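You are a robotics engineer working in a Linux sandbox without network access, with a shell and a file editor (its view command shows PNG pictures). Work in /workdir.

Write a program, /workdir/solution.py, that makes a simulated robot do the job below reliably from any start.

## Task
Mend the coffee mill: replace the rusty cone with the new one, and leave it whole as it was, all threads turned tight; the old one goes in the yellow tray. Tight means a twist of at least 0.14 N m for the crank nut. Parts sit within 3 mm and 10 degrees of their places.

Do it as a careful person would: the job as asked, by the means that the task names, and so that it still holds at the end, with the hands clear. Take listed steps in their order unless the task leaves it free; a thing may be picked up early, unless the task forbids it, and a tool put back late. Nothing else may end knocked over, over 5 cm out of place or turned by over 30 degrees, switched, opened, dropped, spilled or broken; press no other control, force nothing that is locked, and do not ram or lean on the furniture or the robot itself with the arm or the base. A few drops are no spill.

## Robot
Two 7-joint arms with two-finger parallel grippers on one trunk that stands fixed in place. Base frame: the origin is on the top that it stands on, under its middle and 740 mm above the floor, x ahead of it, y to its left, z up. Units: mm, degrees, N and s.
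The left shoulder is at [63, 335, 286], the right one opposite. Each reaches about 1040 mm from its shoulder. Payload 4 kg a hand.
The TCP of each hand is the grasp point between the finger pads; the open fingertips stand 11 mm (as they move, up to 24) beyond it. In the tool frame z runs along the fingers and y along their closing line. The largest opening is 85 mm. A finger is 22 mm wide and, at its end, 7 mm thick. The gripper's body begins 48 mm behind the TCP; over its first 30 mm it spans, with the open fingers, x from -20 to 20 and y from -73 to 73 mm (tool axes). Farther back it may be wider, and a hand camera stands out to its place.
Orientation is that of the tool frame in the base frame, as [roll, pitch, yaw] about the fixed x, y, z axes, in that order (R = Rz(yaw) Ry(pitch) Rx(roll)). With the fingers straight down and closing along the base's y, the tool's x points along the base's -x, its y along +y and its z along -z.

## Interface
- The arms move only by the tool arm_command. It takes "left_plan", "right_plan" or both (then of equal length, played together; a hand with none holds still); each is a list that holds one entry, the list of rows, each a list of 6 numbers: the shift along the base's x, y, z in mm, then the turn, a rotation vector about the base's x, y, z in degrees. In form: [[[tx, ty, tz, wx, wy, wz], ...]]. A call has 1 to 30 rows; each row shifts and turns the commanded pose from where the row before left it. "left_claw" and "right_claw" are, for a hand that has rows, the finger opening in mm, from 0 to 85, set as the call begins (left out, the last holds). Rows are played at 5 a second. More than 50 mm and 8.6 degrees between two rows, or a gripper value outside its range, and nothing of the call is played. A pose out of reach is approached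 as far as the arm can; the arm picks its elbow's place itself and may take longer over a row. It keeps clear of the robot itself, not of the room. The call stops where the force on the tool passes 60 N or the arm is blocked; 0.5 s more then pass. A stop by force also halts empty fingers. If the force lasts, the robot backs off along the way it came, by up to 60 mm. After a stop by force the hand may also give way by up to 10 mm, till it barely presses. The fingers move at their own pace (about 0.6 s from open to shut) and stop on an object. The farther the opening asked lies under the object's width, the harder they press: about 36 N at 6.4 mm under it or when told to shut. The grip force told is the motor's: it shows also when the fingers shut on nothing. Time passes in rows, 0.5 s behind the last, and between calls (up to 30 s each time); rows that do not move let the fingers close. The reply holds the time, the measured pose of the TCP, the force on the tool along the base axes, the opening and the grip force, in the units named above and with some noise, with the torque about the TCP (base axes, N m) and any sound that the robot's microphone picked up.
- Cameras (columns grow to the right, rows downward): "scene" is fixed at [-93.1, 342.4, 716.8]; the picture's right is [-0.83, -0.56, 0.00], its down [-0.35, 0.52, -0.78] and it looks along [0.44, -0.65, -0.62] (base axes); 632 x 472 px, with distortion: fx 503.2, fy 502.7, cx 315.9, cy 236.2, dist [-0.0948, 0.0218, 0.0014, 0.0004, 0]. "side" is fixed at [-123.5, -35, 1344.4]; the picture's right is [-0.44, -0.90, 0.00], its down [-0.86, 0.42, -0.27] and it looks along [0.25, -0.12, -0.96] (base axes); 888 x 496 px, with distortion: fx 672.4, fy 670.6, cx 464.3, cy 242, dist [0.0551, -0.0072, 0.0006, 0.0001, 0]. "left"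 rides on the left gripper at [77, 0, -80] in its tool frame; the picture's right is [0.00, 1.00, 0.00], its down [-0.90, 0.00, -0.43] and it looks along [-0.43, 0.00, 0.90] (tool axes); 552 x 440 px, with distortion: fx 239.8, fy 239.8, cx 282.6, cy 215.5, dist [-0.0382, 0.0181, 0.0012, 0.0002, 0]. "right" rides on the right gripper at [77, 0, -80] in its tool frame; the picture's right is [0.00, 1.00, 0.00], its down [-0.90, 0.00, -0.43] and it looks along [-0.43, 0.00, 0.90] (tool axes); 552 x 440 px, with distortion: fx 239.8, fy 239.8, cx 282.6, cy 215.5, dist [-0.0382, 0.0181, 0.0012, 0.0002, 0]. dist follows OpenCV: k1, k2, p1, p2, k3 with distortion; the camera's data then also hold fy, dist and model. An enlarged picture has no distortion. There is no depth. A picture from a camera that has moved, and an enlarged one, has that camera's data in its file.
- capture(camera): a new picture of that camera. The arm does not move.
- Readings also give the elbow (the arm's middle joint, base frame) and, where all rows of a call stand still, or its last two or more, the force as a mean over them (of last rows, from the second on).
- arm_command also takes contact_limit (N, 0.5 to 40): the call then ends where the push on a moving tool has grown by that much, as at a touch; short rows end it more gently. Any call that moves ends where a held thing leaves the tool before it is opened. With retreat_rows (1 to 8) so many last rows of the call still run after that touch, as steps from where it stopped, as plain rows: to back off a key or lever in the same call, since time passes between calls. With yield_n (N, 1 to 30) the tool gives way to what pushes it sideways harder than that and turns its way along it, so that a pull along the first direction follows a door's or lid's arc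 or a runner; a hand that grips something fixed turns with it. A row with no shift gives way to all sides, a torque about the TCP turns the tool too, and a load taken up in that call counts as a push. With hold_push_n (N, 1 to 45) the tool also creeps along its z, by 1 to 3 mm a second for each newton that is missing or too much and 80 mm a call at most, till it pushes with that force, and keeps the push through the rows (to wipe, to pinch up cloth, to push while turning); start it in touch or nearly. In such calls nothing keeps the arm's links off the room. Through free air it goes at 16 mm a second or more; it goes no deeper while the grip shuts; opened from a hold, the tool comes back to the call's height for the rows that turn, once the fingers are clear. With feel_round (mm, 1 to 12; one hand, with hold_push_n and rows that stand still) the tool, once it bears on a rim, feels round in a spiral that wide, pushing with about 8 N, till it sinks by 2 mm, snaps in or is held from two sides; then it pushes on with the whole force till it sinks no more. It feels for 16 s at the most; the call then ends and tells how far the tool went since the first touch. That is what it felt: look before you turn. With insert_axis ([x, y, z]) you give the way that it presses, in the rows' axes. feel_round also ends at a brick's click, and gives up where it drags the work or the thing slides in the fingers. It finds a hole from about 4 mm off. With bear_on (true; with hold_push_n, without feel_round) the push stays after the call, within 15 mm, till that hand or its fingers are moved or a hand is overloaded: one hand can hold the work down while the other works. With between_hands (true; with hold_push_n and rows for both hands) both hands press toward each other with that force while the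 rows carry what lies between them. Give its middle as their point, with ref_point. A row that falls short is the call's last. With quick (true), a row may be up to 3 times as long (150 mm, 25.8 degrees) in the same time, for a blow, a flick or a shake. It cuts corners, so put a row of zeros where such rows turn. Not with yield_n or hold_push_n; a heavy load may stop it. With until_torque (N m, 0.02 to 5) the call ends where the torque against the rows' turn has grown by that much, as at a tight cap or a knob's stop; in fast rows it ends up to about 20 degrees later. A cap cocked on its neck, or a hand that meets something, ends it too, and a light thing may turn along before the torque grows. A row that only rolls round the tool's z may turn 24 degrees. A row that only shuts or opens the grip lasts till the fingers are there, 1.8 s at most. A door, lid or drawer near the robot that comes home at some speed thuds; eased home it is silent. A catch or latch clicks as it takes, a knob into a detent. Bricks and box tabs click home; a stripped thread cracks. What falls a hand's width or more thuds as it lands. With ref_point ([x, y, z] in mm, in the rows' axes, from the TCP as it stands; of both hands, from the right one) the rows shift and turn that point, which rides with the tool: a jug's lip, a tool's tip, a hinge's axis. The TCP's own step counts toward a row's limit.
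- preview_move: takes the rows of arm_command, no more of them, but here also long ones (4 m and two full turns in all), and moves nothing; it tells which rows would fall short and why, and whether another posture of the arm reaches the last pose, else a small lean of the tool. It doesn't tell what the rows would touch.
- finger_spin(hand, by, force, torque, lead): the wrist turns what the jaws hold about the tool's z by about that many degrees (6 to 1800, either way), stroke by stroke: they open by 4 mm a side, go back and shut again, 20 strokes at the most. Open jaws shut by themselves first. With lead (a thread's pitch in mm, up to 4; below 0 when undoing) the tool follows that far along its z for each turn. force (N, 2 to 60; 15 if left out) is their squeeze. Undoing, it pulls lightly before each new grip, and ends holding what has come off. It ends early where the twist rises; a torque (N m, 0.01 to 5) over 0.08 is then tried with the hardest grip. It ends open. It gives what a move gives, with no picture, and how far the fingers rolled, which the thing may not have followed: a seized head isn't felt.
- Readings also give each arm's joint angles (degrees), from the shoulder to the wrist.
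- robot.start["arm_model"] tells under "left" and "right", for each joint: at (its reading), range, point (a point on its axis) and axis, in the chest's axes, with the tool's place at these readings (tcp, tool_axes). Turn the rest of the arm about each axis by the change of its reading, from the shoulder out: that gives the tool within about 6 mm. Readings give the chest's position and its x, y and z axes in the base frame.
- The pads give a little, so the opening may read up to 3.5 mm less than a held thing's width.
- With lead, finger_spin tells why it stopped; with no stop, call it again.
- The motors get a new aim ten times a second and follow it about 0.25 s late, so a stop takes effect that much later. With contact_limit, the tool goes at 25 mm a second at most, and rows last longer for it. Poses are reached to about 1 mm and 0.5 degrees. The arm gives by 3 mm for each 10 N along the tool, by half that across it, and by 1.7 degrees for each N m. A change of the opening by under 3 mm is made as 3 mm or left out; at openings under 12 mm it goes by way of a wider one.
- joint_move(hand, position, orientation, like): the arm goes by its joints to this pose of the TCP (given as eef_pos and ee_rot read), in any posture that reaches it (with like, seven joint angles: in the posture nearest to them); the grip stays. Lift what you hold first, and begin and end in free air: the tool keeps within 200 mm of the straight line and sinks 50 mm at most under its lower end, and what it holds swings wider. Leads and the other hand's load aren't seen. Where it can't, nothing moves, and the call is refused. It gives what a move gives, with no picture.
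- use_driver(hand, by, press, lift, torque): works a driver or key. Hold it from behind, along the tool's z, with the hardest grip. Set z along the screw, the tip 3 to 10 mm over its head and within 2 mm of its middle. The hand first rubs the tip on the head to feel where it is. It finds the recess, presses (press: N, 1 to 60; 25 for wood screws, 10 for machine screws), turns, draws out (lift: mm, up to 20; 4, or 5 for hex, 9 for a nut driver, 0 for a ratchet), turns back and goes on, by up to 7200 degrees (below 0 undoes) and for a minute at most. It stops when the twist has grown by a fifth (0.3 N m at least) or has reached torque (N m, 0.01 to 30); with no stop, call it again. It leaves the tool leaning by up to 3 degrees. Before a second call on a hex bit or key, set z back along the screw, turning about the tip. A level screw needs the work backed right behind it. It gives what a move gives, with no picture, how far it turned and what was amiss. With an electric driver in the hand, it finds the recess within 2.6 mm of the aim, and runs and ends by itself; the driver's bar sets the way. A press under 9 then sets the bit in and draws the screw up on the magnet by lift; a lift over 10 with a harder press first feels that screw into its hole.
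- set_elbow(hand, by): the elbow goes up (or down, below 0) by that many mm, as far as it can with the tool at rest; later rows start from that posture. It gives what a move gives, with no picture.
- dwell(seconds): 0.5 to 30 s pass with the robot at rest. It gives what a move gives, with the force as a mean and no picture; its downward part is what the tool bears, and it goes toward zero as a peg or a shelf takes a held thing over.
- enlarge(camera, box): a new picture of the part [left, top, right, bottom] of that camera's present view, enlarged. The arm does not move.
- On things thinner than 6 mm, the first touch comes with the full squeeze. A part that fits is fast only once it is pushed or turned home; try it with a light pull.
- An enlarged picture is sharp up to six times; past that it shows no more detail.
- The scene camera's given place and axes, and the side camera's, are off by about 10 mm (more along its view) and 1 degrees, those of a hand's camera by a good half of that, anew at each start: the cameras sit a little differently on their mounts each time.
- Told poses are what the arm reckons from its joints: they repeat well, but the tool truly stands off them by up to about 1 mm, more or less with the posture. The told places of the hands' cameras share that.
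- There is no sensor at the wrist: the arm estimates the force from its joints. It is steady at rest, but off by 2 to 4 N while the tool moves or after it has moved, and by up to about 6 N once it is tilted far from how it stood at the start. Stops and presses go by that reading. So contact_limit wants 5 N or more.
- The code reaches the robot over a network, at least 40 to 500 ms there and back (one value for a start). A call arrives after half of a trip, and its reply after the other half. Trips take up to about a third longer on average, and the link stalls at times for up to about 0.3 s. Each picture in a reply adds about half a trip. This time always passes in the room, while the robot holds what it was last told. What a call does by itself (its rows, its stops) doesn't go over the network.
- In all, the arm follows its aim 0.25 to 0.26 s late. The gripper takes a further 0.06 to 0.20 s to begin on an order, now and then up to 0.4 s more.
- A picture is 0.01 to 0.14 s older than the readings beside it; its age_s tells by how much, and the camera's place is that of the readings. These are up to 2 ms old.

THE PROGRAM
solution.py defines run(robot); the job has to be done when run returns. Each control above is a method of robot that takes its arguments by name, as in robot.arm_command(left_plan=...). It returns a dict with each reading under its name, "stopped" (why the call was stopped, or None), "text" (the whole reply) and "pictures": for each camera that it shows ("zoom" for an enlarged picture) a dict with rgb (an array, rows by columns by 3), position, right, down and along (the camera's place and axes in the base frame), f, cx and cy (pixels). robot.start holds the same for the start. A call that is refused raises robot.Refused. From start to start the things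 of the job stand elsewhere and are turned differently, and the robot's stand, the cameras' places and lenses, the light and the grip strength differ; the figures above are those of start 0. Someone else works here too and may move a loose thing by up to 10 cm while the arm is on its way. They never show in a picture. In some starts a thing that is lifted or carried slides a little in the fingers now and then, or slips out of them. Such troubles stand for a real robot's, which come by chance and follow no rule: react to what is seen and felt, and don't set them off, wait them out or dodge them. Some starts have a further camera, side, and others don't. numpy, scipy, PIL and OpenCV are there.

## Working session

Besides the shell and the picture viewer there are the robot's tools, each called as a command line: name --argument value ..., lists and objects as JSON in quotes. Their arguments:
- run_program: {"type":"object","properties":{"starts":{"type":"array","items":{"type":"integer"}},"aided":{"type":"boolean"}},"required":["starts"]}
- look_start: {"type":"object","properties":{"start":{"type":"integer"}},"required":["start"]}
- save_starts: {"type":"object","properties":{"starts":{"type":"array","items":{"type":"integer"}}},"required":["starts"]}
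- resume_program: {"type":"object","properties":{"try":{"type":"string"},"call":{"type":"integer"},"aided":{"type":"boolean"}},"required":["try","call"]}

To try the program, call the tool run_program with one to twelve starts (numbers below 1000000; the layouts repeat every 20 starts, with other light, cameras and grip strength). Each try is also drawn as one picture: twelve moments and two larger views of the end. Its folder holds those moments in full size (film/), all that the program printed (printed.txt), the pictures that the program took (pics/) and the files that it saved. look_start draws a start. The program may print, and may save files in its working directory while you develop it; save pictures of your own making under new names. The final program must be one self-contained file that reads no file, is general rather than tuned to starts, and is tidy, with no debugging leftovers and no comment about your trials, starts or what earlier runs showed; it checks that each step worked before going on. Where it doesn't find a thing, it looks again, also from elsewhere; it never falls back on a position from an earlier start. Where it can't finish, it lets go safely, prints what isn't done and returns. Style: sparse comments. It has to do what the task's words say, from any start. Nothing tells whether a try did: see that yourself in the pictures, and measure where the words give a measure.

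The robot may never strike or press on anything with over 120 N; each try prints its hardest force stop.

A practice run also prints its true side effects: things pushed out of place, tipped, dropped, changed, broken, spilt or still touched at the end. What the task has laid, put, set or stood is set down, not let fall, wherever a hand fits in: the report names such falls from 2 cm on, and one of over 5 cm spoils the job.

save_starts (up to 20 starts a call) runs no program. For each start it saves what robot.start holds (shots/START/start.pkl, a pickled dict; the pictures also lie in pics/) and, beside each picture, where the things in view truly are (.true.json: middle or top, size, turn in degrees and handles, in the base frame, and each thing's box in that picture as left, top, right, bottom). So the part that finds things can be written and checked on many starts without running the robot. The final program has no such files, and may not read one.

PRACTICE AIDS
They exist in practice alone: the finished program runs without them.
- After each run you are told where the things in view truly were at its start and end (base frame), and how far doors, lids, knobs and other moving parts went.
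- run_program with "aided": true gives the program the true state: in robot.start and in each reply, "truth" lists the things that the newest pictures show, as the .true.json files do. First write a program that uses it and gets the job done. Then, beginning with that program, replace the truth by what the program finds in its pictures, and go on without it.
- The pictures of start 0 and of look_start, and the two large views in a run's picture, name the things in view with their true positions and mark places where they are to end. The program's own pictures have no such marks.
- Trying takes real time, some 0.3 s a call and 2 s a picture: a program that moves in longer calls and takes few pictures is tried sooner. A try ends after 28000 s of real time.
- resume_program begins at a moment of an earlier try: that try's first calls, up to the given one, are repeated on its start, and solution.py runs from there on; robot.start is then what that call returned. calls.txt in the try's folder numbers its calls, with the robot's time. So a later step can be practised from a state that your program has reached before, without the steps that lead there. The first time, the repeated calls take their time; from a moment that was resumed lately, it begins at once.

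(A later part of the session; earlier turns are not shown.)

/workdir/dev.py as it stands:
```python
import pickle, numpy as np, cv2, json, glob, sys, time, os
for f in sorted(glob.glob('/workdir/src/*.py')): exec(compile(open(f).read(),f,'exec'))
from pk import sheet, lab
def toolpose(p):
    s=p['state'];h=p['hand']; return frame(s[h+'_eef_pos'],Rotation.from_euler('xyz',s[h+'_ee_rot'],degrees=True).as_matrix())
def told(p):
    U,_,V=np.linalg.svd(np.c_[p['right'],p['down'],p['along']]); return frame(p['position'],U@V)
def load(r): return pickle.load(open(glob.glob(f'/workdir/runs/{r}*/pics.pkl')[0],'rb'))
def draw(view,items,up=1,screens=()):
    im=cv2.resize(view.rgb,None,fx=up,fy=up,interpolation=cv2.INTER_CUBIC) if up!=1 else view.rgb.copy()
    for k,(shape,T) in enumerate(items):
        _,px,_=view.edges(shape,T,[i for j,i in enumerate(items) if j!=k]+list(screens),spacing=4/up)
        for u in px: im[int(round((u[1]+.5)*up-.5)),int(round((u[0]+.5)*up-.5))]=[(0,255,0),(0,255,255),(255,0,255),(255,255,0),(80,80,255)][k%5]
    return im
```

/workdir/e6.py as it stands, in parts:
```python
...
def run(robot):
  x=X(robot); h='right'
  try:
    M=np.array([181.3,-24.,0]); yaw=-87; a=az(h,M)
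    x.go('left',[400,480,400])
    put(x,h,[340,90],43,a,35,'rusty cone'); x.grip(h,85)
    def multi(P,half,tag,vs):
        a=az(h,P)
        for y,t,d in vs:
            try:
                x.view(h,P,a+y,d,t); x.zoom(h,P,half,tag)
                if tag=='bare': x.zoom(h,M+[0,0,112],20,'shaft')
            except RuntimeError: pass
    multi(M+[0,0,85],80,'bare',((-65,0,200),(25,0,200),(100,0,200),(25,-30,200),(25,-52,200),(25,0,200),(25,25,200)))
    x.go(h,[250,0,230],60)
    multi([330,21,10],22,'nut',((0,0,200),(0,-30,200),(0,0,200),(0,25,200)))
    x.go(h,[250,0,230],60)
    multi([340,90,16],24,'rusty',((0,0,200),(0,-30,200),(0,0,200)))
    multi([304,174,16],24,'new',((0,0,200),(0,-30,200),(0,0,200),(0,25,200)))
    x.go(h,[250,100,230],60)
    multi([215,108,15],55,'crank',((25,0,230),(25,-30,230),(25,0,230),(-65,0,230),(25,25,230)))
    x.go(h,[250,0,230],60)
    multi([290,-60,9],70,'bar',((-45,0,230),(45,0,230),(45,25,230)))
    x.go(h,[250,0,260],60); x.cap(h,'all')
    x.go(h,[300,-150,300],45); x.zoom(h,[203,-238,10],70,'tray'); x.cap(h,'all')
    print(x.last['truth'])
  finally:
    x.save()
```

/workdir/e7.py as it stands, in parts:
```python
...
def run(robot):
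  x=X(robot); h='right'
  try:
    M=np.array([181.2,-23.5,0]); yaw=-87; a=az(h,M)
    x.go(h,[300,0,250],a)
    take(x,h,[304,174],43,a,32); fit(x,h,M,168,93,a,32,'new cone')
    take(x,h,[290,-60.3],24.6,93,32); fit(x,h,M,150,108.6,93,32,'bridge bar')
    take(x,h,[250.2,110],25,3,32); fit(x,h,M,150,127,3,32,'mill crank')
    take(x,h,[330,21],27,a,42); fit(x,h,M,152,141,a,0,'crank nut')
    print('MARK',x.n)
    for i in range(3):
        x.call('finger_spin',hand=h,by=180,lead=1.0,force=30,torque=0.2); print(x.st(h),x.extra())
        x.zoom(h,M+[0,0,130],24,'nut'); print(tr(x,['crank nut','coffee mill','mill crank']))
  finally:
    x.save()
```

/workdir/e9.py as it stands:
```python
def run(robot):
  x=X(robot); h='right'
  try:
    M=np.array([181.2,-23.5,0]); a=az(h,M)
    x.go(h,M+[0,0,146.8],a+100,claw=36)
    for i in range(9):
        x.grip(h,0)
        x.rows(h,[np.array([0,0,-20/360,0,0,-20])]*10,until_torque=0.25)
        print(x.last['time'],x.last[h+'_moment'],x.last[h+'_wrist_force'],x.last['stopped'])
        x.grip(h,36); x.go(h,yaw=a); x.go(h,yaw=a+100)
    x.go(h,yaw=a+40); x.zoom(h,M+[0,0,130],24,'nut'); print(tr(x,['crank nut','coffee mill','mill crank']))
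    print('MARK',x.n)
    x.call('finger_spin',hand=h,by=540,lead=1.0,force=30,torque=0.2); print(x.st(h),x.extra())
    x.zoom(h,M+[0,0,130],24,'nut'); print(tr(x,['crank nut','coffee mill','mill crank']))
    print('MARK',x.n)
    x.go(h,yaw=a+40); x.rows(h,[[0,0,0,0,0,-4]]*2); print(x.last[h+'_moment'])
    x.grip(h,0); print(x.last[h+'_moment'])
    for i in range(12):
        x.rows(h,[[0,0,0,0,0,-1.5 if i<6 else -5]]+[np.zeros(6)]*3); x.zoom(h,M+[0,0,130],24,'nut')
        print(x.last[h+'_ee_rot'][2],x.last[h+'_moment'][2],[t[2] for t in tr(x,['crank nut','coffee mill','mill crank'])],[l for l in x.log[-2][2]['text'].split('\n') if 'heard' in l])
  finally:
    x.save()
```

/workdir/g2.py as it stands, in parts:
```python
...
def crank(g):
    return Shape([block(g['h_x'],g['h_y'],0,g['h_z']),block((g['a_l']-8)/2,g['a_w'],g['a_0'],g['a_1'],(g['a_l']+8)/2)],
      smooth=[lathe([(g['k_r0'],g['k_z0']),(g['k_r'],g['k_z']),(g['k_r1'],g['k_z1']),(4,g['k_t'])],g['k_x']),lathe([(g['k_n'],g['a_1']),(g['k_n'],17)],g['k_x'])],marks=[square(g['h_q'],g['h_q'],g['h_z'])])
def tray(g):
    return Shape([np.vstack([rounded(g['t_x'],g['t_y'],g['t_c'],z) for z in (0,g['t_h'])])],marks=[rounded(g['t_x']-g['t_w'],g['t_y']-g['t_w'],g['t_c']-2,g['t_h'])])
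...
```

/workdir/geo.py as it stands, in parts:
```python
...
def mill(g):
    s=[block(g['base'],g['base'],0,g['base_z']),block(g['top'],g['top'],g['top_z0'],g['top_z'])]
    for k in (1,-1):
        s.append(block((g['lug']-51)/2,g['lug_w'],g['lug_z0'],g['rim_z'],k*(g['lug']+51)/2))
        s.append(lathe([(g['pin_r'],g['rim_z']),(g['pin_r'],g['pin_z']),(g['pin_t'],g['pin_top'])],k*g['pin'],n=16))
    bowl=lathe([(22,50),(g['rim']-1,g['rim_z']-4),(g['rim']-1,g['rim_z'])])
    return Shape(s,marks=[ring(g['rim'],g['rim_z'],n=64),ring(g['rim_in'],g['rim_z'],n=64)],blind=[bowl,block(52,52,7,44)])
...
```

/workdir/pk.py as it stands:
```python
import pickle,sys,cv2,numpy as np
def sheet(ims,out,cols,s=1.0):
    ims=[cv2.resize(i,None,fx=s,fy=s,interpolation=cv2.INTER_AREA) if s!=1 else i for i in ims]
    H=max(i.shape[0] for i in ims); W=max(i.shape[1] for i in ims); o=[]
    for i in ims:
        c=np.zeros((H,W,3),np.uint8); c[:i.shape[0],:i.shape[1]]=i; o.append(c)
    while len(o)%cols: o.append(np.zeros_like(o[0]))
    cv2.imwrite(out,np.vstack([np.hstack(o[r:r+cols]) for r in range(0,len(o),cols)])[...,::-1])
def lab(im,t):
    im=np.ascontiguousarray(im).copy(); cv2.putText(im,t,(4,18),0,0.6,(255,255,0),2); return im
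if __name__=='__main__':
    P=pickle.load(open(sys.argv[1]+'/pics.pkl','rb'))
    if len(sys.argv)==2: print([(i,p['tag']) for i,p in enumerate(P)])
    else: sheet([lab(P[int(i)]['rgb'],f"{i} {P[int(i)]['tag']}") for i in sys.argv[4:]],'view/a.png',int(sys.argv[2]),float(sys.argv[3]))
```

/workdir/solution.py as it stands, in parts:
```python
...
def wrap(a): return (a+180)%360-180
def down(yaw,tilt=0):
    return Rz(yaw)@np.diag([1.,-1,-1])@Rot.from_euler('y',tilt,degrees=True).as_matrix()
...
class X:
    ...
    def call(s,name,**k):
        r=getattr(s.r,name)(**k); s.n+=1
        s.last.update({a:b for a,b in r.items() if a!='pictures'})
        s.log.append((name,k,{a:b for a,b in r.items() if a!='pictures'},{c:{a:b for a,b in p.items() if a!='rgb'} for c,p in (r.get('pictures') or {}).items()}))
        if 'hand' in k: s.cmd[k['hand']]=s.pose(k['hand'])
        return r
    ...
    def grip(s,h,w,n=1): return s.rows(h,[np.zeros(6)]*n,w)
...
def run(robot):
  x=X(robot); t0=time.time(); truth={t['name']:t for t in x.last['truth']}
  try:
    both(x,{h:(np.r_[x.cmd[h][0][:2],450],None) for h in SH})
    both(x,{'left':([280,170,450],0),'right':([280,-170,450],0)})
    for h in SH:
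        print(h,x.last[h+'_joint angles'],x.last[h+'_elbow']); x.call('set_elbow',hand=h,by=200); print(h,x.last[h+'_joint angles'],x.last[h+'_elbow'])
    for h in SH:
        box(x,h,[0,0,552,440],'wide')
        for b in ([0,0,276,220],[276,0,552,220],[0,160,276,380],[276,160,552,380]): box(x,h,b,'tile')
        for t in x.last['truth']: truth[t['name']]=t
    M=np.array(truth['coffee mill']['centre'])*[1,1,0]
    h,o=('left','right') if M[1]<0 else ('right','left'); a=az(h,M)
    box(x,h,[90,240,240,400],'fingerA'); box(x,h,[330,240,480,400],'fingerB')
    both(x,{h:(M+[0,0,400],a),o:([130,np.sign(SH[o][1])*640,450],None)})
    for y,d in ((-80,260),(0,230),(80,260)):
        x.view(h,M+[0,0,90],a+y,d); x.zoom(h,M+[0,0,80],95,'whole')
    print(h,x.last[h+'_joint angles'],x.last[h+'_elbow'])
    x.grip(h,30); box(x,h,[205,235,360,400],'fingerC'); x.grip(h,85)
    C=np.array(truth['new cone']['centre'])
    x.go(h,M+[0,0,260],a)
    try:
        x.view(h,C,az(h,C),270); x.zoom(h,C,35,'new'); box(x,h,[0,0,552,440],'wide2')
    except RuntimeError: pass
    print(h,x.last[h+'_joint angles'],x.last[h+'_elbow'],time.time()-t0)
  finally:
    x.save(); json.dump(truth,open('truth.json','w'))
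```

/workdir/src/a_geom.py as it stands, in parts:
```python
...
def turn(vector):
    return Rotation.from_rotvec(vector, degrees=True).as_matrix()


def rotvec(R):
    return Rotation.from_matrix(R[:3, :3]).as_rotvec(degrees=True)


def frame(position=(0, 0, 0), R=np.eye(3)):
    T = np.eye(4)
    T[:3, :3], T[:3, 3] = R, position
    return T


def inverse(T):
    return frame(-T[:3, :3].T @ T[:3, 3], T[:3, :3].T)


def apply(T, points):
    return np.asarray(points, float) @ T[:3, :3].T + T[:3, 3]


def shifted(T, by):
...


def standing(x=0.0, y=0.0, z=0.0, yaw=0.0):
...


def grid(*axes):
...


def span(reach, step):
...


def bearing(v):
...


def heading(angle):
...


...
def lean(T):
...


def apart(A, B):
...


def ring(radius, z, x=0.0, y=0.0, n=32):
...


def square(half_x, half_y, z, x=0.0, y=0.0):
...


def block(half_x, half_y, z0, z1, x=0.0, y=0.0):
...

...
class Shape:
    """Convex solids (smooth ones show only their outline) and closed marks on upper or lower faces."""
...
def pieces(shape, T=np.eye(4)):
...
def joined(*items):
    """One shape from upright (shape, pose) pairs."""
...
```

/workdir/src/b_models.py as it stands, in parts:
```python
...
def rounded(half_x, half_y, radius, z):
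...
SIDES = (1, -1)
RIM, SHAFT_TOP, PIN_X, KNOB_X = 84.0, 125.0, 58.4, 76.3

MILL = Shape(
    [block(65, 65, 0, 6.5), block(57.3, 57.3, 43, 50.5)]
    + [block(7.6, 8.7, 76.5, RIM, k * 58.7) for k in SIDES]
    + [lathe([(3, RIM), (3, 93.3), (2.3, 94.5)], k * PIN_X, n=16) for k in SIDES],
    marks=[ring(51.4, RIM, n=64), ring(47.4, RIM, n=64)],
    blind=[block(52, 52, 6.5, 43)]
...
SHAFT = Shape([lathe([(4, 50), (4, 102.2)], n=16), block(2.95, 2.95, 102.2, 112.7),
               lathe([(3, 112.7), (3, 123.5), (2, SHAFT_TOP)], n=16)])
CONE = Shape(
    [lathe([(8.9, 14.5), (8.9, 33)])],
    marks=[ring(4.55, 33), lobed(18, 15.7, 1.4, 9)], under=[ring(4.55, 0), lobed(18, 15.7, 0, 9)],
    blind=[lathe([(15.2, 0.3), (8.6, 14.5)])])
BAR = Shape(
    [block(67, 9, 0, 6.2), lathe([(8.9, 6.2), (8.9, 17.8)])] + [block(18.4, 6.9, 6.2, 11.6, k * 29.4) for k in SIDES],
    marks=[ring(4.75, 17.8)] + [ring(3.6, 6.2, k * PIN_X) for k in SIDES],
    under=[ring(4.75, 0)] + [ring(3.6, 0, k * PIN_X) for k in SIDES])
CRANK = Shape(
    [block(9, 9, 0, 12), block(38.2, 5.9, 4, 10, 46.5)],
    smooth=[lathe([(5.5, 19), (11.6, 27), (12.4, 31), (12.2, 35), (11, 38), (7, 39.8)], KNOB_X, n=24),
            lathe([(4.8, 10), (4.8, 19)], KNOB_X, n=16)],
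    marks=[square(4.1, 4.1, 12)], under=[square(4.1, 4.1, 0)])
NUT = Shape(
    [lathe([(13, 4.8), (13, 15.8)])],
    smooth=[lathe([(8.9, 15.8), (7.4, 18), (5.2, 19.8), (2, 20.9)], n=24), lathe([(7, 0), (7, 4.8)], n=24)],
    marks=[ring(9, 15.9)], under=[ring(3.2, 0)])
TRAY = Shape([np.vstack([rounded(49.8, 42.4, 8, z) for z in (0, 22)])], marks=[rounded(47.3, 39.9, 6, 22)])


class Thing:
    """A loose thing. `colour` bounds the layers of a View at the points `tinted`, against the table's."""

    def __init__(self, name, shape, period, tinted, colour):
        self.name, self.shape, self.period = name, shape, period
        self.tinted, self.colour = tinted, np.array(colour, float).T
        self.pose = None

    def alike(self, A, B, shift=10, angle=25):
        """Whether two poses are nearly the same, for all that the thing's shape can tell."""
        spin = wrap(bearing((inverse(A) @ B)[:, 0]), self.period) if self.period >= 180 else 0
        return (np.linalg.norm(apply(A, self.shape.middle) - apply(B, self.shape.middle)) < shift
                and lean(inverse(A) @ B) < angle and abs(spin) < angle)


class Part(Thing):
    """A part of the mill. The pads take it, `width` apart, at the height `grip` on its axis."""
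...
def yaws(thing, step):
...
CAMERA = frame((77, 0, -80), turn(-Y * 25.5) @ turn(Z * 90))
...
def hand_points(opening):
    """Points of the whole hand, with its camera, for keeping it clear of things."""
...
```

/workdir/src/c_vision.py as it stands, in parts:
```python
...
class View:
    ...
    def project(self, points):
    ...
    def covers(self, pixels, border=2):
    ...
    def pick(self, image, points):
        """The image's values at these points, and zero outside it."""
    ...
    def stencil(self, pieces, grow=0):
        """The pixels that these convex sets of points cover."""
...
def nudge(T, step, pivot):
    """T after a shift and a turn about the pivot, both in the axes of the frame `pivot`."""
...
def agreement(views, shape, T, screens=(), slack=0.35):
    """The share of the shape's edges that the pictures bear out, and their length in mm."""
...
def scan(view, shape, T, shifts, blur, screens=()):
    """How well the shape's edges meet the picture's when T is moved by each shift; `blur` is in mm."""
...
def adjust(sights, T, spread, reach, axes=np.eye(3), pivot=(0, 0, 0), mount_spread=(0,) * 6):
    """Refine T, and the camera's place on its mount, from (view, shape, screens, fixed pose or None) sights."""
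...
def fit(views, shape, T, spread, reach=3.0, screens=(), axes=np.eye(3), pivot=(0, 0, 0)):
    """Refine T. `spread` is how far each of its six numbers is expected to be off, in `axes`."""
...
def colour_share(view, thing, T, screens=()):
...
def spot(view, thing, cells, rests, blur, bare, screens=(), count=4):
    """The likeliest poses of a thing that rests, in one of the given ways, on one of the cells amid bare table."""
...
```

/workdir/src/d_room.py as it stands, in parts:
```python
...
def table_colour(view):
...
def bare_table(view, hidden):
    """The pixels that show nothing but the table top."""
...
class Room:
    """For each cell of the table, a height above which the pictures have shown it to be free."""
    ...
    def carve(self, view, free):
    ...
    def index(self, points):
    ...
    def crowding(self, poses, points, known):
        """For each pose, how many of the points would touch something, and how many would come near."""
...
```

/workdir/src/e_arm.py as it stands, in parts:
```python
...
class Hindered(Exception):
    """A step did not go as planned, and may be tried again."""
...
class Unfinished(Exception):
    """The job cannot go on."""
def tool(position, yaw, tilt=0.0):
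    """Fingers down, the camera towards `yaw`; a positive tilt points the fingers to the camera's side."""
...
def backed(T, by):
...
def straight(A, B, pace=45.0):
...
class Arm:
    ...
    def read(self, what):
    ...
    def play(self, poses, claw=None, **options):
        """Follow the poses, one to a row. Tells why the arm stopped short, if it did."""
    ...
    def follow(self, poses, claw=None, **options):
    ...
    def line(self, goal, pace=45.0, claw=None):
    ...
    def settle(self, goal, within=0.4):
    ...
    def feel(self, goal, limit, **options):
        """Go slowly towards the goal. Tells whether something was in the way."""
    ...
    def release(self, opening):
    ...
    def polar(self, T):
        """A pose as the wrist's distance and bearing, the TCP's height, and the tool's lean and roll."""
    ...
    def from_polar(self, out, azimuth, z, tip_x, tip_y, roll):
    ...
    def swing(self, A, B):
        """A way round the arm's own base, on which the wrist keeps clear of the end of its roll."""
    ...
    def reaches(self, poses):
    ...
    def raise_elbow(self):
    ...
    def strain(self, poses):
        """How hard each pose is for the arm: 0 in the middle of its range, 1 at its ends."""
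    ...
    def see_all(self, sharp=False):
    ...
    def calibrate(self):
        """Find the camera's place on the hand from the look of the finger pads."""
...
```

```bash
cd /workdir && python - <<'E'
s=open('src/b_models.py').read()
s=s.replace('''    def __init__(self, name, shape, period, tinted, colour):
        self.name, self.shape, self.period = name, shape, period
''','''    def __init__(self, name, shape, period, tinted, colour, body=None):
        self.name, self.shape, self.body, self.period = name, shape, body or shape, period
        self.round = period < 180
''').replace("if self.period >= 180 else 0","if not self.round else 0").replace("spin = wrap(bearing((inverse(A) @ B)[:, 0]), self.period) if not self.round else 0","spin = 0 if self.round else wrap(bearing((inverse(A) @ B)[:, 0]), self.period)")
s=s.replace('''marks=[rounded(47.3, 39.9, 6, 22)])
''','''marks=[rounded(47.3, 39.9, 6, 22)])
TRAY_WALLS = Shape(blind=[block(48, 41, 0, 2)] + [block(1.3, 42, 0, 22, k * 48.5) for k in SIDES]
                   + [block(49, 1.3, 0, 22, 0, k * 41.1) for k in SIDES])
''')
s=s.replace("RIM, SHAFT_TOP, PIN_X, KNOB_X = 84.0, 125.0, 58.4, 76.3","RIM, SHAFT_TOP, PIN_X, KNOB_X, TRAY_FLOOR = 84.0, 125.0, 58.4, 76.3, 4.0\nNUT_TIGHT, NUT_LOOSE, PITCH = 114.3, 121.0, 1.0")
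open('src/b_models.py','w').write(s)
E
cat > src/f_job.py <<'E'


# ---------------------------------------------------------------- the job

CARRY, HOVER, SWEEP, TIGHT = 195.0, 70.0, 190.0, 0.14
TILTS = (0, 10, -10, 20, -20, 30, -30, 45, -45)
AREA = ((450, 0), (250, 330), (250, -330), (60, 170), (60, -170), (450, 300), (450, -300))
LIKELY, SURE, INFEASIBLE = 0.34, 0.5, 100.0


def grasp(part, yaw, tilt=0):
    """The tool's pose in the part's frame; the pads' corners stay above the part's foot."""
    corner = 4.2 + 3 * np.cos(np.radians(tilt)) + 6.9 * abs(np.sin(np.radians(tilt)))
    return backed(tool((0, 0, max(part.grip, corner + 1.4)), yaw, tilt), 16)


def raised(T, z):
    return shifted(T, Z * max(z - T[2, 3], 0))


class Job:
    def __init__(self, robot):
        readings = dict(robot.start)
        self.robot, self.room = robot, Room()
        self.arms = [Arm(robot, readings, name) for name in ("left", "right")]
        self.arm = None
        lit = (-2.5, 1.0)
        self.mill = Thing("mill", joined((MILL, standing()), (SHAFT, standing())), 180,
                          np.vstack([square(47, 47, 50.5), square(35, 35, RIM)]), [lit, (0.3, 1.4), (-0.15, 0.3)])
        self.tray = Thing("tray", TRAY, 180, square(30, 24, TRAY_FLOOR), [lit, (0.04, 0.35), (0.2, 1.1)], TRAY_WALLS)
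        skirt = np.vstack([ring(12.3, 8, n=6), ring(6.7, 33, n=4)])
        self.rusty = Part("rusty cone", CONE, 40, skirt, [(-3, 0.2), (0.1, 0.6), (0.0, 0.28)], standing(z=50), 27, 17.5)
        self.new = Part("new cone", CONE, 40, skirt, [lit, (-0.09, 0.09), (-0.09, 0.09)], standing(z=50), 27, 17.5)
        self.bar = Part("bridge bar", BAR, 180, grid((-42, -30, -18, 18, 30, 42), [0], [9]),
                        [(-3, -0.2), (-0.06, 0.14), (-0.08, 0.1)], standing(z=RIM), 8.6, 18)
        self.crank = Part("crank", CRANK, 360, ring(5, 33, KNOB_X, n=6), [lit, (0.08, 0.35), (0.08, 0.36)],
                          standing(z=102, yaw=-90), 9, 18)
        self.nut = Part("crank nut", NUT, 0, ring(9, 13, n=8), [lit, (0.06, 0.42), (0.2, 0.9)],
                        standing(z=NUT_TIGHT), 10.5, 26.5)
        self.things = [self.mill, self.tray, self.rusty, self.new, self.bar, self.crank, self.nut]
        self.mounted = [self.rusty, self.bar, self.nut]

    # what stands where

    def around(self, *without):
        held = [arm.part for arm in self.arms]
        return [(thing.body, thing.pose) for thing in self.things
                if thing.pose is not None and thing not in without and thing not in held]

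    def screens(self, thing, T):
        """What may hide the thing if it stands at T."""
        held = [(arm.part.body, arm.pose @ arm.held) for arm in self.arms if arm.part not in (None, thing)]
        if thing is self.mill:
            return held + [(part.body, T @ part.seat) for part in self.mounted]
        return held + self.around(thing)

    def note(self, thing, T):
        if thing.period == 180 and thing.pose is not None and T[:3, 0] @ thing.pose[:3, 0] < 0:
            T = T @ standing(yaw=180)
        thing.pose = T
        if thing is self.mill:
            for part in self.mounted:
                part.pose = T @ part.seat

    def hidden(self, arm, view):
        """The pixels that the robot itself and its load take up."""
        load = pieces(arm.part.shape, arm.pose @ arm.held) if arm.part else []
        links = [link for other in self.arms for link in other.links()[:2 if other is arm else 4]]
        links = [link for link in links if apply(inverse(view.pose), link)[:, 2].min() > 30]
        return view.stencil(pieces(*view.screens[0]) + load + links, grow=round(view.f / 80))

    def map_room(self, arm, view):
        hidden = self.hidden(arm, view)
        known = view.stencil([p for item in self.around() for p in pieces(*item)], grow=round(view.f / 35))
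        self.room.carve(view, (bare_table(view, hidden) | known) & ~hidden)
        self.room.block(np.zeros(2), 58, 400)
        for other in self.arms:
            self.room.block(other.shoulder, 52, 400)

    # finding things

    def examine(self, arm, thing, T, reach):
        """Fit a thing that rests near T to a close-up. Gives how well it fits, and its pose."""
        view = arm.see(apply(T, thing.shape.bulk), reach + 4)
        screens = self.screens(thing, T)
        blur = max(0.7, thing.shape.radius / 60)
        shifts = grid(span(reach, blur), span(reach, blur), [0])
        spins = [T @ standing(yaw=a) for a in yaws(thing, 5)] if thing.round else [
            frame(T[:3, 3], turn(Z * a) @ T[:3, :3]) for a in span(reach, 2)]
        scores = np.array([scan(view, thing.shape, S, shifts, blur, screens) for S in spins])
        i, j = np.unravel_index(scores.argmax(), scores.shape)
        T = fit([view], thing.shape, shifted(spins[i], shifts[j]), (2, 2, 0.3, 0, 0, 3), 2, screens)
        return self.quality(view, thing, T), T

    def quality(self, view, thing, T):
        screens = self.screens(thing, T)
        share, length = agreement([view], thing.shape, T, screens)
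        return share * min(1.0, length / (2.5 * thing.shape.radius), 0.3 + 2 * colour_share(view, thing, T, screens))

    def pick_out(self, arm, view, thing, centre, reach):
        """Look for the thing in a wide view. Gives how well the best find fits, and its pose."""
        blur = 1.6 if thing.shape.radius < 40 else 3.0
        cells = grid(span(reach, 1.2 * blur), span(reach, 1.2 * blur), [0]) + (*centre[:2], 0)
        cells = cells[view.covers(view.project(cells), -20)]
        rests = [standing(yaw=a) for a in yaws(thing, 20 if thing.round else 5)]
        best = 0.0, None
        for T in spot(view, thing, cells, rests, blur, bare_table(view, self.hidden(arm, view)), count=5):
            best = max(best, self.examine(arm, thing, T, 4), key=lambda found: found[0])
            if best[0] > SURE:
                break
        return best

    def search(self, thing):
        """Look for a thing from one side after another, first round the place where it was last."""
        print(f"Looking for the {thing.name}.")
        last = [] if thing.pose is None else [thing.pose[:2, 3]] * 3
        before, thing.pose, eyes = thing.pose, None, []
        for place in [*last, *AREA]:
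            try:
                arm = self.go_and_see(np.array([*place, 0.0]), 380, eyes)
            except Dropped:
                thing.pose = before
                raise
            except Hindered:
                continue
            view = arm.see_all(sharp=True)
            eyes.append(view.eye)
            quality, T = self.pick_out(arm, view, thing, place, 200)
            if quality > LIKELY + 0.05:
                thing.pose = before
                self.note(thing, T)
                self.map_room(arm, view)
                return
        raise Unfinished(f"the {thing.name} is not to be seen")

    def look_again(self, arm, thing):
        """Check where a thing stands before it is touched, and find it anew if it has been moved."""
        quality, T = self.examine(arm, thing, thing.pose, 6)
        if quality < LIKELY:
            self.search(thing)
            raise Hindered(f"the {thing.name} was not where it had been")
        self.note(thing, T)

    def check_hold(self, arm):
        """Measure how the part lies in the fingers."""
        part, T = arm.part, arm.pose @ arm.held
        view = arm.see(apply(T, part.shape.bulk), 9)
        pivot = (0, 0, part.grip)
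        about = frame(apply(T, pivot), arm.pose[:3, :3])
        shifts = grid(span(8, 0.7), [0], span(8, 0.7))
        starts = [T]
        for pitch in span(24, 6):
            S = nudge(T, np.array([0, 0, 0, 0, pitch, 0]), about)
            moves = shifts @ about[:3, :3].T
            starts.append(shifted(S, moves[scan(view, part.shape, S, moves, 0.7).argmax()]))
        starts = [T] + sorted(starts[1:], key=lambda S: -agreement([view], part.shape, S, slack=0.7)[0])[:3]
        spread = (1.0, 0.3, 0.7, 0.4, 1.5, 0.6)
        fits = [fit([view], part.shape, S, spread, 1.5, axes=about, pivot=pivot) for S in starts]
        shares = [agreement([view], part.shape, S)[0] for S in fits]
        best = int(np.argmax(np.add(shares, [0.04, 0, 0, 0])))
        arm.held = inverse(arm.pose) @ fits[best]
        return shares[best]

    # moving about

    def cost(self, arm, poses, opening, known, backs=(0, 30, HOVER)):
        """What speaks against each tool pose and the straight way to it."""
        total = np.max([arm.strain(backed(poses, by)) for by in backs], 0)
        total = np.where(total < 1, 10 * total.clip(0) ** 3, INFEASIBLE)
        fine = np.flatnonzero(total < INFEASIBLE)
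        for by in backs if len(fine) else ():
            touch, near = self.room.crowding(backed(poses[fine], by), hand_points(opening), known)
            total[fine] += 10 * (touch > 0) + 4 * touch + 0.7 * np.sqrt(near)
        return total + (0 if self.arm in (None, arm) else 8)

    def park(self, arm):
        goal = tool((130, 640 * arm.side, 450), 77 * arm.side)
        if apart(arm.pose, goal) > 40:
            self.route(arm, goal)

    def route(self, arm, goal, claw=None):
        """Up, across at a height that clears everything, and down."""
        arm.aim = start = arm.pose
        points = hand_points(max(round(arm.opening), claw or 0))
        if arm.part:
            points = np.vstack([points, apply(arm.held, arm.part.points)])
        nearby = np.linalg.norm((goal - start)[:2, 3]) < 20 and np.linalg.norm(rotvec(goal @ inverse(start))) < 20
        for top in (0,) * int(nearby) + (CARRY, 250, 330, 400):
            A, B = raised(start, top), raised(goal, top)
            across = arm.swing(A, B)
            touch = self.room.crowding(np.array([A, *across]), points, self.around())[0]
            if touch.max() > max(touch[0], touch[-1]):
                continue
            path = (straight(start, A) if A[2, 3] > start[2, 3] else []) + across
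            path += straight(B, goal) if B[2, 3] > goal[2, 3] else []
            if arm.reaches(path):
                arm.follow(path, claw)
                arm.raise_elbow()
                return
        raise Hindered(f"the {arm.name} arm has no clear way")

    def travel(self, arm, goal, claw=None):
        for other in self.arms:
            if other is not arm:
                self.park(other)
        self.route(arm, goal, claw)

    def go_and_see(self, point, distance, eyes):
        """Aim a hand's camera at the point, from a side that differs from the earlier `eyes`."""
        options = []
        for arm in [arm for arm in self.arms if arm.part] or self.arms:
            poses = np.array([tool((0, 0, 0), yaw, tilt) for yaw in range(0, 360, 15) for tilt in (0, 15, 30, 45)])
            poses[:, :3, 3] = point - poses[:, :3, :3] @ apply(CAMERA, Z * distance)
            cost = self.cost(arm, poses, 85, self.around(), backs=(0,))
            for eye in eyes:
                cost += 12 * np.exp(-(np.linalg.norm((poses @ CAMERA)[:, :3, 3] - eye, axis=1) / 130) ** 2)
            options.append((cost.min(), arm, poses[cost.argmin()]))
        cost, arm, pose = min(options, key=lambda option: option[0])
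        if cost >= INFEASIBLE:
            raise Hindered("that place is out of sight")
        self.travel(arm, pose, None if arm.part else 85)
        return arm

    # choosing a grasp and a place

    def free_spots(self, part):
        """Upright poses on bare table near the mill, within easy reach of the working arm, and their costs."""
        known = [p for item in self.around(part) for p in pieces(*item)]
        gaps = self.room.gaps(known + pieces(CRANK, self.mill.pose @ self.crank.seat))
        places = grid(span(420, 20), span(420, 20), [0]) + self.mill.pose[:3, 3] * [1, 1, 0]
        away = np.linalg.norm(places - self.mill.pose[:3, 3], axis=1)
        reach = np.linalg.norm((places - self.arm.shoulder)[:, :2], axis=1)
        keep = (away > 140) & (reach > 290) & (reach < 610) & (gaps[self.room.index(places)] > 30)
        spins = np.array([standing(yaw=a) for a in range(0, 360, 20 if not part.round else 40)])
        poses = np.repeat(spins[None], keep.sum(), 0)
        poses[..., :3, 3] = places[keep, None]
        poses = poses.reshape(-1, 4, 4)
        outline = part.points[::3] @ poses[:, :3, :3].transpose(0, 2, 1) + poses[:, None, :3, 3]
        gap = gaps[self.room.index(outline)].min(1)
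        cost = np.repeat(away[keep] / 40 + ((reach[keep] - 450) / 110) ** 2, len(spins)) + ((62 - gap).clip(0) / 10) ** 2
        order = np.argsort(cost)[:160]
        order = order[gap[order] > 15]
        return poses[order], cost[order]

    def places(self, part, where):
        """The poses in which the part may come to rest there, and their costs."""
        if where == "aside":
            return self.free_spots(part)
        if where == "tray":
            poses = [self.tray.pose @ standing(z=TRAY_FLOOR, yaw=a) for a in range(0, 360, 15)]
            return np.array(poses), np.zeros(len(poses))
        spins = np.arange(0, 360, part.period or 15)
        poses = np.array([self.mill.pose @ part.seat @ standing(yaw=a) for a in spins])
        return poses, (spins > 0) * (0.0 if part.round else 30.0)

    def grasps(self, part):
        """For each arm and tilt, the best ways to take the part where it lies: (cost, arm, grasp)."""
        holder = next((arm for arm in self.arms if arm.part is part), None)
        if holder:
            return [(0.0, holder, inverse(holder.held))]
        options, known = [], self.around()
        on_mill = part in self.mounted
        for arm in [self.arm] if on_mill else self.arms:
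            for tilt in TILTS[:1 if on_mill else None if part.round else 7]:
                ways = np.array([grasp(part, yaw, tilt) for yaw in range(0, 360, 15 if part.round else 180)])
                poses = part.pose @ ways
                cost = self.cost(arm, poses, part.opening, known) + abs(tilt) / 6
                if apart(arm.pose, part.pose) < 130:
                    cost += [min(np.linalg.norm(rotvec(T @ inverse(arm.pose))) / 10, 4) for T in poses]
                options += [(cost[i], arm, ways[i]) for i in np.argsort(cost)[:1 if part.round else 2]]
        return sorted(options, key=lambda option: option[0])

    def plan(self, part, where):
        """Who takes the part how, and where it is put; by way of the table if no one grasp serves both ends."""
        options, known, best = self.grasps(part), self.around(part), (INFEASIBLE,)
        for target in dict.fromkeys((where, "aside")):
            poses, costs = self.places(part, target)
            extra = 0 if target == where else 25
            for first, arm, way in options:
                if first + extra >= best[0] or not len(poses):
                    break
                if target == "mill" and (arm is not self.arm or way[2, 2] > -np.cos(np.radians(8 if arm.part else 1))):
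                    continue
                cost = first + extra + costs + self.cost(arm, poses @ way, part.opening, known * (target != "mill"))
                if cost.min() < best[0]:
                    best = cost.min(), arm, way, target, poses[cost.argmin()]
        if len(best) == 1:
            raise Unfinished(f"no hand can get at the {part.name}")
        return best[1:]

    # taking and putting

    def take(self, part, where):
        arm, way, _, _ = self.plan(part, where)
        self.travel(arm, backed(part.pose @ way, HOVER), part.opening)
        self.look_again(arm, self.mill if part in self.mounted else part)
        taker, way, _, _ = self.plan(part, where)
        goal = part.pose @ way
        if taker is not arm or np.linalg.norm(rotvec(goal @ inverse(arm.pose))) > 25:
            return
        arm.line(backed(goal, HOVER))
        arm.settle(backed(goal, 28), 0.7)
        self.look_again(arm, self.mill if part in self.mounted else part)
        goal = frame(apply(part.pose, way[:3, 3]), (goal if part.round else part.pose @ way)[:3, :3])
        arm.line(backed(goal, 28))
        if arm.feel(goal, 10) and apart(arm.pose, goal) > 3:
            arm.line(backed(goal, HOVER))
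            raise Hindered(f"the fingers met something on the way to the {part.name}")
        arm.settle(goal, 0.7)
        arm.grip(0)
        if not -4 < arm.opening - part.width < 2.5:
            arm.release(part.opening + 6)
            arm.line(backed(goal, HOVER))
            raise Hindered(f"the fingers did not close on the {part.name}")
        self.lift(arm, part)

    def lift(self, arm, part):
        held = inverse(arm.pose) @ part.pose
        arm.part, arm.held = part, shifted(held, -Y * apply(held, (0, 0, part.grip))[1])
        if part in self.mounted:
            start = arm.aim
            self.mounted.remove(part)
            if arm.feel(shifted(start, Z * (SHAFT_TOP + 8 - part.pose[2, 3])), 12):
                arm.feel(start, 7)
                arm.release(part.opening)
                self.mounted.append(part)
                arm.line(backed(start, HOVER))
                raise Hindered(f"the {part.name} sticks on the shaft")
        arm.line(shifted(arm.aim, Z * 25), 25)

    def spot_is_free(self, arm, T):
        view = arm.see_all()
        hidden = self.hidden(arm, view)
        points = (apply(T, arm.part.points)[::2, None] + ring(14, 0, n=6)).reshape(-1, 3) * [1, 1, 0]
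        points = points[view.pick(~ndimage.binary_dilation(hidden, iterations=8), points)]
        taken = points[~view.pick(bare_table(view, hidden), points)]
        if len(taken) <= 0.1 * len(points) + 2:
            return True
        self.room.block(taken.mean(0), 30, 50)
        return False

    def set_down(self, arm, T, target):
        part = arm.part
        self.travel(arm, shifted(T @ inverse(arm.held), Z * HOVER))
        if target == "tray":
            self.look_again(arm, self.tray)
            T = frame(apply(self.tray.pose, Z * TRAY_FLOOR), T[:3, :3])
        elif not self.spot_is_free(arm, T):
            raise Hindered("the spot is taken")
        arm.line(shifted(T @ inverse(arm.held), Z * 35))
        self.check_hold(arm)
        goal = T @ inverse(arm.held)
        arm.line(shifted(goal, Z * 30))
        arm.feel(shifted(goal, -Z * 4), 6)
        if arm.pose[2, 3] > goal[2, 3] + 4:
            arm.line(shifted(goal, Z * HOVER))
            if target == "aside":
                self.room.block(T[:3, 3], 35, 30)
            raise Hindered(f"something lay under the {part.name}")
        arm.release(part.opening)
        part.pose = T
        arm.line(backed(arm.aim, HOVER))
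        self.look_again(arm, part)

    def set_on_mill(self, arm, T, attempt):
        part = arm.part
        seat = inverse(self.mill.pose) @ T
        self.travel(arm, raised(T @ inverse(arm.held), CARRY))
        self.look_again(arm, self.mill)
        T = self.mill.pose @ seat
        above = shifted(T, Z * (SHAFT_TOP + 5 - T[2, 3]) + heading(137 * attempt) * min(0.4 * attempt, 1.2))
        arm.line(shifted(above @ inverse(arm.held), Z * 7))
        self.check_hold(arm)
        arm.settle(above @ inverse(arm.held))
        goal = shifted(arm.aim, Z * (T[2, 3] - above[2, 3] - 3))
        for limit in (7, 11):
            arm.feel(goal, limit)
            short = (arm.pose @ arm.held)[2, 3] - T[2, 3]
            if short < 1.8:
                break
        else:
            arm.feel(shifted(arm.aim, Z * (above[2, 3] - T[2, 3] - short + 5)), 15)
            raise Hindered(f"the {part.name} stopped {short:.0f} mm short of its seat")
        arm.release(part.opening)
        part.pose = T
        self.mounted.append(part)
        arm.line(backed(arm.aim, HOVER))

    def bring(self, part, where):
        """Get the part onto the mill, into the tray or aside, whatever happens to it on the way."""
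        misses = 0
        for _ in range(24):
            try:
                if part.pose is None:
                    self.search(part)
                if not any(arm.part for arm in self.arms):
                    self.take(part, where)
                    continue
                arm, _, target, T = self.plan(part, where)
                if target == "mill":
                    misses += 1
                    self.set_on_mill(arm, T, misses - 1)
                else:
                    self.set_down(arm, T, target)
                if target == where:
                    return
            except Dropped as trouble:
                print(f"Trouble: {trouble}.")
                self.search(part)
            except Hindered as trouble:
                print(f"Trouble: {trouble}.")
        raise Unfinished(f"the {part.name} could not be put in its place")

    # the nut

    def on_nut(self, roll):
        yaw = bearing(self.mill.pose[:3, 3] - self.arm.shoulder) + roll
        return standing(*self.nut.pose[:3, 3]) @ grasp(self.nut, yaw)

    def set_nut(self, height):
        self.nut.seat = standing(z=height)
        self.nut.pose = self.mill.pose @ self.nut.seat

    def reach_for_nut(self):
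        """Check the mill's place, put the open fingers round the nut, and measure how high it stands."""
        arm, nut = self.arm, self.nut
        self.travel(arm, backed(self.on_nut(0), 50), nut.opening)
        self.look_again(arm, self.mill)
        arm.settle(backed(self.on_nut(0), 22))
        view = arm.see(apply(nut.pose, NUT.bulk), 10)
        rises = span(7, 0.3)[:, None] * Z
        T = shifted(nut.pose, rises[scan(view, NUT, nut.pose, rises, 0.5).argmax()])
        T = fit([view], NUT, T, (0.05, 0.3, 2, 0, 0, 0), 1.5, axes=arm.pose)
        if agreement([view], NUT, T)[0] < 0.25:
            raise Hindered("the nut is not on the shaft")
        self.set_nut(T[2, 3] - self.mill.pose[2, 3])
        if arm.feel(self.on_nut(0), 10):
            raise Hindered("the fingers met something on the way to the nut")
        return nut.seat[2, 3]

    def roll_to(self, roll, rise=0.0, step=23.0, **options):
        arm = self.arm
        angle = roll - arm.polar(arm.aim)[5]
        n = int(abs(angle) / step) + 1
        poses = [frame(arm.aim[:3, 3] + Z * rise * t, turn(Z * angle * t) @ arm.aim[:3, :3]) for t in np.arange(1, n + 1) / n]
        return arm.play(poses, **options)

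    def stroke(self, way):
        """Turn the nut by one sweep of the wrist, up (+1) or down (-1). Tells whether it went freely."""
        arm, rise = self.arm, way * PITCH * SWEEP / 360
        self.roll_to(-way * SWEEP / 2)
        arm.settle(shifted(self.on_nut(-way * SWEEP / 2), Z * 0.4 * min(way, 0)), 0.7)
        arm.grip(0)
        if not -4 < arm.opening - self.nut.width < 2.5:
            arm.grip(self.nut.opening)
            raise Hindered("the fingers did not close on the nut")
        stop = self.roll_to(way * SWEEP / 2, rise, 20, **({} if way > 0 else {"until_torque": 0.2}))
        arm.grip(self.nut.opening - 4)
        self.set_nut(self.nut.seat[2, 3] + rise)
        return stop is None

    def run_nut(self, height, way):
        """Run the nut along its thread to just short of that height, watching that it follows."""
        for _ in range(7):
            strokes = int((height - self.reach_for_nut()) * way / PITCH * 360 / SWEEP - 0.8)
            if strokes < 1:
                return
            free = all(self.stroke(way) for _ in range(min(strokes, 6)))
            self.roll_to(0)
            if not free and way < 0:
                self.reach_for_nut()
                return
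        raise Unfinished("the nut does not follow its thread")

    def undo_nut(self):
        arm = self.arm
        self.run_nut(NUT_LOOSE, 1)
        for _ in range(4):
            reply = arm.call("finger_spin", hand=arm.name, by=-540, lead=-PITCH, force=30)
            if "come off" in reply["text"]:
                arm.grip(0)
                self.nut.seat = standing(z=NUT_LOOSE)
                self.nut.pose = standing(*apply(arm.pose, inverse(grasp(self.nut, 0))[:3, 3]))
                self.lift(arm, self.nut)
                return
        raise Unfinished("the nut does not come off")

    def twist(self):
        """Turn the nut on in small steps until the wrist feels a firm twist, and give that twist."""
        arm = self.arm
        arm.line(self.on_nut(30))
        arm.grip(0)
        arm.play([arm.aim] * 3)
        felt = 0.0
        idle = arm.read("moment")[2]
        for _ in range(14):
            arm.play([frame(arm.aim[:3, 3], turn(-Z * 1.5) @ arm.aim[:3, :3])] * 4)
            felt = arm.read("moment")[2] - idle
            if felt > TIGHT + 0.1:
                break
        arm.grip(self.nut.opening)
        return felt

    def tighten_nut(self):
        arm = self.arm
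        self.run_nut(NUT_TIGHT + 0.3, -1)
        for _ in range(4):
            arm.call("finger_spin", hand=arm.name, by=720, lead=PITCH, force=30, torque=TIGHT + 0.06)
            arm.grip(self.nut.opening)
            height = self.reach_for_nut()
            twist = self.twist()
            print(f"The nut stands at {height:.1f} mm and bears {twist:.2f} N m.")
            if twist > TIGHT + 0.05 and height < NUT_TIGHT + 1.5:
                return
        raise Unfinished("the nut does not go tight")

    def persist(self, step):
        for _ in range(5):
            try:
                return step()
            except Dropped as trouble:
                print(f"Trouble: {trouble}.")
                return self.search(self.nut)
            except Hindered as trouble:
                print(f"Trouble: {trouble}.")
        raise Unfinished("too much went wrong")

    # the whole

    def survey(self):
        for arm in sorted(self.arms, key=lambda arm: arm.side * arm.pose[1, 3]):
            for rise in (100, 50, 20):
                path = straight(arm.aim, raised(arm.aim, min(arm.aim[2, 3] + rise, 420)))
                if arm.reaches(path):
                    arm.follow(path)
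                    break
            arm.follow(arm.swing(arm.aim, tool((330, 170 * arm.side, 450), 0, 8)))
            arm.raise_elbow()
        views = {}
        for arm in self.arms:
            if not (arm.calibrate() or arm.calibrate()):
                raise Unfinished(f"the {arm.name} camera does not show the fingers as it should")
            arm.white = table_colour(arm.see_all())
            views[arm] = arm.see_all(sharp=True)
        for thing in (self.mill, self.tray, self.new):
            best = 0.0, None
            for arm, view in views.items():
                if best[0] < SURE:
                    best = max(best, self.pick_out(arm, view, thing, (300, 0), 560), key=lambda found: found[0])
            if best[0] > LIKELY:
                self.note(thing, best[1])
        if self.mill.pose is not None:
            self.find_crank(views.values())
        for arm, view in views.items():
            self.map_room(arm, view)
        for thing in (self.mill, self.tray, self.new):
            if thing.pose is None:
                self.search(thing)
        self.arm = min(self.arms, key=lambda arm: abs(np.linalg.norm((self.mill.pose[:3, 3] - arm.shoulder)[:2]) - 470))

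    def find_crank(self, views):
        """See which way the crank points, and turn the mill's frame so that this is its -y."""
        seats = [standing(z=102, yaw=a) for a in range(0, 360, 3)]
        screens = self.around(self.crank, self.mill)
        scores = [sum(scan(view, CRANK, self.mill.pose @ seat, np.zeros((1, 3)), 1.5, screens)[0]
                      + 0.2 * colour_share(view, self.crank, self.mill.pose @ seat) for view in views) for seat in seats]
        T = fit(views, CRANK, self.mill.pose @ seats[np.argmax(scores)], (0, 0, 0, 0, 0, 3), 3, screens)
        if T[:3, 0] @ self.mill.pose[:3, 1] > 0:
            self.mill.pose = self.mill.pose @ standing(yaw=180)
        self.crank.seat = inverse(self.mill.pose) @ T
        self.mounted = [self.rusty, self.bar, self.crank, self.nut]
        self.note(self.mill, self.mill.pose)

    def study_mill(self):
        """Look at the whole mill from three sides, which also tells the camera's place more exactly."""
        arm, views = self.arm, []
        for roll in (-70, 70, 0):
            self.travel(arm, backed(self.on_nut(roll), 95), 85)
            self.look_again(arm, self.mill)
            if views and apart(first, self.mill.pose) > 5:
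                raise Hindered("the mill has been moved")
            first = self.mill.pose
            views.append(arm.see(apply(self.mill.pose, ring(92, 60)), 5))
        self.find_crank(views)
        whole = joined((self.mill.shape, standing()), *[(part.shape, part.seat) for part in self.mounted[1:]])
        T, change = adjust([(view, whole, (), None) for view in views] + arm.pad_sights, self.mill.pose,
                           (2, 2, 0.5, 0, 0, 2), 2, mount_spread=(1, 1, 1, 0.3, 0.3, 0.3))
        arm.mount = arm.mount @ change
        self.note(self.mill, T)
        self.find_crank(views)

    def steps(self):
        return [("look over the table", self.survey),
                ("study the mill", lambda: self.persist(self.study_mill)),
                ("undo the nut", lambda: self.persist(self.undo_nut)),
                ("lay the nut aside", lambda: self.bring(self.nut, "aside")),
                ("take off the crank", lambda: self.bring(self.crank, "aside")),
                ("take off the bridge bar", lambda: self.bring(self.bar, "aside")),
                ("put the rusty cone in the tray", lambda: self.bring(self.rusty, "tray")),
                ("fit the new cone", lambda: self.bring(self.new, "mill")),
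                ("fit the bridge bar", lambda: self.bring(self.bar, "mill")),
                ("fit the crank", lambda: self.bring(self.crank, "mill")),
                ("put the nut on", lambda: self.bring(self.nut, "mill")),
                ("tighten the nut", lambda: self.persist(self.tighten_nut))]

    def withdraw(self):
        for arm in self.arms:
            if not arm.part:
                arm.play(straight(arm.aim, raised(arm.aim, 240)))


def run(robot):
    job = Job(robot)
    steps = job.steps()
    try:
        while steps:
            steps[0][1]()
            print(f"Done: {steps.pop(0)[0]}.")
    except (Unfinished, Hindered, robot.Refused) as trouble:
        print(f"Stopping, as {trouble}. Not done: {', '.join(name for name, _ in steps)}.")
    job.withdraw()
E
cat > hook.py <<'E'


# ---- dev hooks
import pickle as _pk, time as _tm, traceback as _tb
_REC=[]; _TR={}; _J=[None]; _LOG=open('trace.txt','w'); _N=[0]; _print=print
_NAMES={'mill':'coffee mill','tray':'scrap','crank':'mill crank'}
def _t(): return _J[0].arms[0].readings['time'] if _J[0] else 0
def _log(*a): _print(f'#{_N[0]} t={_t():.0f}',*a,file=_LOG,flush=True)
def print(*a): _print(f'#{_N[0]} t={_t():.0f}',*a); _log('>>',*a)
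def _ps(T): return 'None' if T is None else f"({T[0,3]:.1f},{T[1,3]:.1f},{T[2,3]:.1f} y{bearing(T[:,0]):.1f} l{lean(T):.1f})"
def _tru(th):
    t=_TR.get(_NAMES.get(th.name,th.name)); return '' if not t else f"TRUE {t.get('centre',t.get('top'))} y{t['yaw']} t{t.get('tilt')}"
class _R:
    def __init__(s,r): s.r=r; s.start=r.start; s.Refused=r.Refused
    def __getattr__(s,n):
        def f(**k):
            r=getattr(s.r,n)(**k); _N[0]+=1
            for t in r.get('truth') or []: _TR[t['name']]=t
            ex=[l for l in r['text'].split('\n') if not l.startswith(('left_','right_','time','chest','right joints','left joints'))]
            if n=='preview_move':
                if 'every row is in reach' not in r['text']: _log('  preview',r['text'][:300])
            elif n!='enlarge':
                h=k.get('hand') or ('left' if 'left_plan' in k else 'right')
                _log('  ',n,h,{a:(len(b[0]) if 'plan' in a else b) for a,b in k.items() if a!='hand'},r[h+'_eef_pos'],r[h+'_ee_rot'],'F',r[h+'_wrist_force'],'M',r[h+'_moment'][2],'w',r[h+'_grip_width'],'el',r[h+'_elbow'],'q7',r[h+'_joint angles'][6],r['stopped'] or '',[l[:200] for l in ex if 'heard' in l or 'reach' in l or n=='finger_spin'])
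            return r
        return f
def _keep(tag,view,items):
    _REC.append(dict(tag=f'{_N[0]} {tag}',jpg=cv2.imencode('.png',view.rgb)[1],f=view.f,cx=view.centre[0],cy=view.centre[1],pose=view.pose,white=view.white,tool=view.screens[0][1] if view.screens else None,w=_W[0],items=items,
        world={t.name:t.pose for t in _J[0].things},truth=dict(_TR),mounted=[p.name for p in _J[0].mounted]))
_V=[None]; _W=[0]
def _wrap(cls,name,after):
    old=getattr(cls,name)
    def f(self,*a,**k):
        pre=a[0].held if name=='check_hold' else None
        r=old(self,*a,**k); after(self,r,pre,*a,**k); return r
    setattr(cls,name,f)
def _view(s,r,_,p): _V[0]=r; _W[0]=s.opening
_wrap(Arm,'view',_view)
_wrap(Arm,'see_all',lambda s,r,_,**k:_keep('all',r,[]))
def _ex(s,r,_,arm,th,T,*a,**k):
    _log('examine',th.name,f'q={r[0]:.2f}',f'col={colour_share(_V[0],th,r[1],s.screens(th,r[1])):.2f}',_ps(r[1]),'from',_ps(T),_tru(th)); _keep(f'{th.name} {r[0]:.2f}',_V[0],[(th.name,r[1])])
_wrap(Job,'examine',_ex)
def _ch(s,r,pre,arm):
    d=arm.held@inverse(pre); g=(0,0,arm.part.grip)
    _log('hold',arm.part.name,f'q={r:.2f} shift',(apply(arm.held,g)-apply(pre,g)).round(2),'turn',rotvec(d).round(1),_ps(arm.pose@arm.held),_tru(arm.part)); _keep(f'hold {r:.2f}',_V[0],[(arm.part.name,arm.pose@arm.held)])
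_wrap(Job,'check_hold',_ch)
_wrap(Job,'plan',lambda s,r,_,p,w:_log('plan',p.name,w,r[0].name,'tilt',round(180-lean(r[1])),r[2],_ps(r[3])))
def _nut(s,r,_): _log('nut',round(r,2),_tru(s.nut)); _keep(f'nut {r:.2f}',_V[0],[('crank nut',s.nut.pose)])
_wrap(Job,'reach_for_nut',_nut)
def _cal(s,r,_): D=inverse(CAMERA)@s.mount; _log('cal',s.name,r,D[:3,3].round(2),rotvec(D).round(2),[round(agreement([v],sh,np.eye(4))[0],2) for v,sh,_,_ in s.pad_sights])
_wrap(Arm,'calibrate',_cal)
_wrap(Job,'study_mill',lambda s,r,_:(_cal(s.arm,0,0),_log('mill',_ps(s.mill.pose),'crank',_ps(s.crank.seat))))
_wrap(Job,'__init__',lambda s,r,_,robot:_J.__setitem__(0,s))
_run=run
def run(robot):
    t0=_tm.time(); c0=_tm.process_time()
    try: _run(_R(robot))
    except Exception: _print(_tb.format_exc()[-1500:])
    finally:
        _pk.dump(dict(rec=_REC,height=_J[0].room.height),open('rec.pkl','wb')); _print('real',round(_tm.time()-t0),'cpu',round(_tm.process_time()-c0))
E
cat > mk.sh <<'E'
#!/bin/bash
cd /workdir; cat src/*.py > solution.py; [ "$1" = final ] || cat hook.py >> solution.py; python -c "import ast;ast.parse(open('solution.py').read())" && wc -l solution.py
E
chmod +x mk.sh; sed -i '/self.last = /d' src/c_vision.py; ./mk.sh; python -c "
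exec(open('dev.py').read())
t=time.time(); print(hand_points(33).shape,time.time()-t)
class R: start=pickle.load(open('shots/5/start.pkl','rb'))
j=Job(R); a=j.arms[0]; print([len(p.points) for p in j.things[2:]], a.polar(a.pose), apart(a.from_polar(*a.polar(a.pose)),a.pose), len(a.swing(a.pose,tool((330,170,450),0,8))), a.strain(np.array([tool((330,170,450),0,8),tool((181,-24,141),-70),tool((42,216,43),-100,-30),tool((42,216,43),-100,-20)])))
"
```

```text
1528 solution.py
(454, 3) 0.012068510055541992
[79, 79, 179, 111, 60] [ 4.36004278e+02 -2.84636311e+01  3.41800000e+02  7.55426830e-22
  4.09542643e-22 -1.51536369e+02] 5.684341886080802e-14 34 [0.54278095 0.3558997  0.96459136 1.22123247]
```

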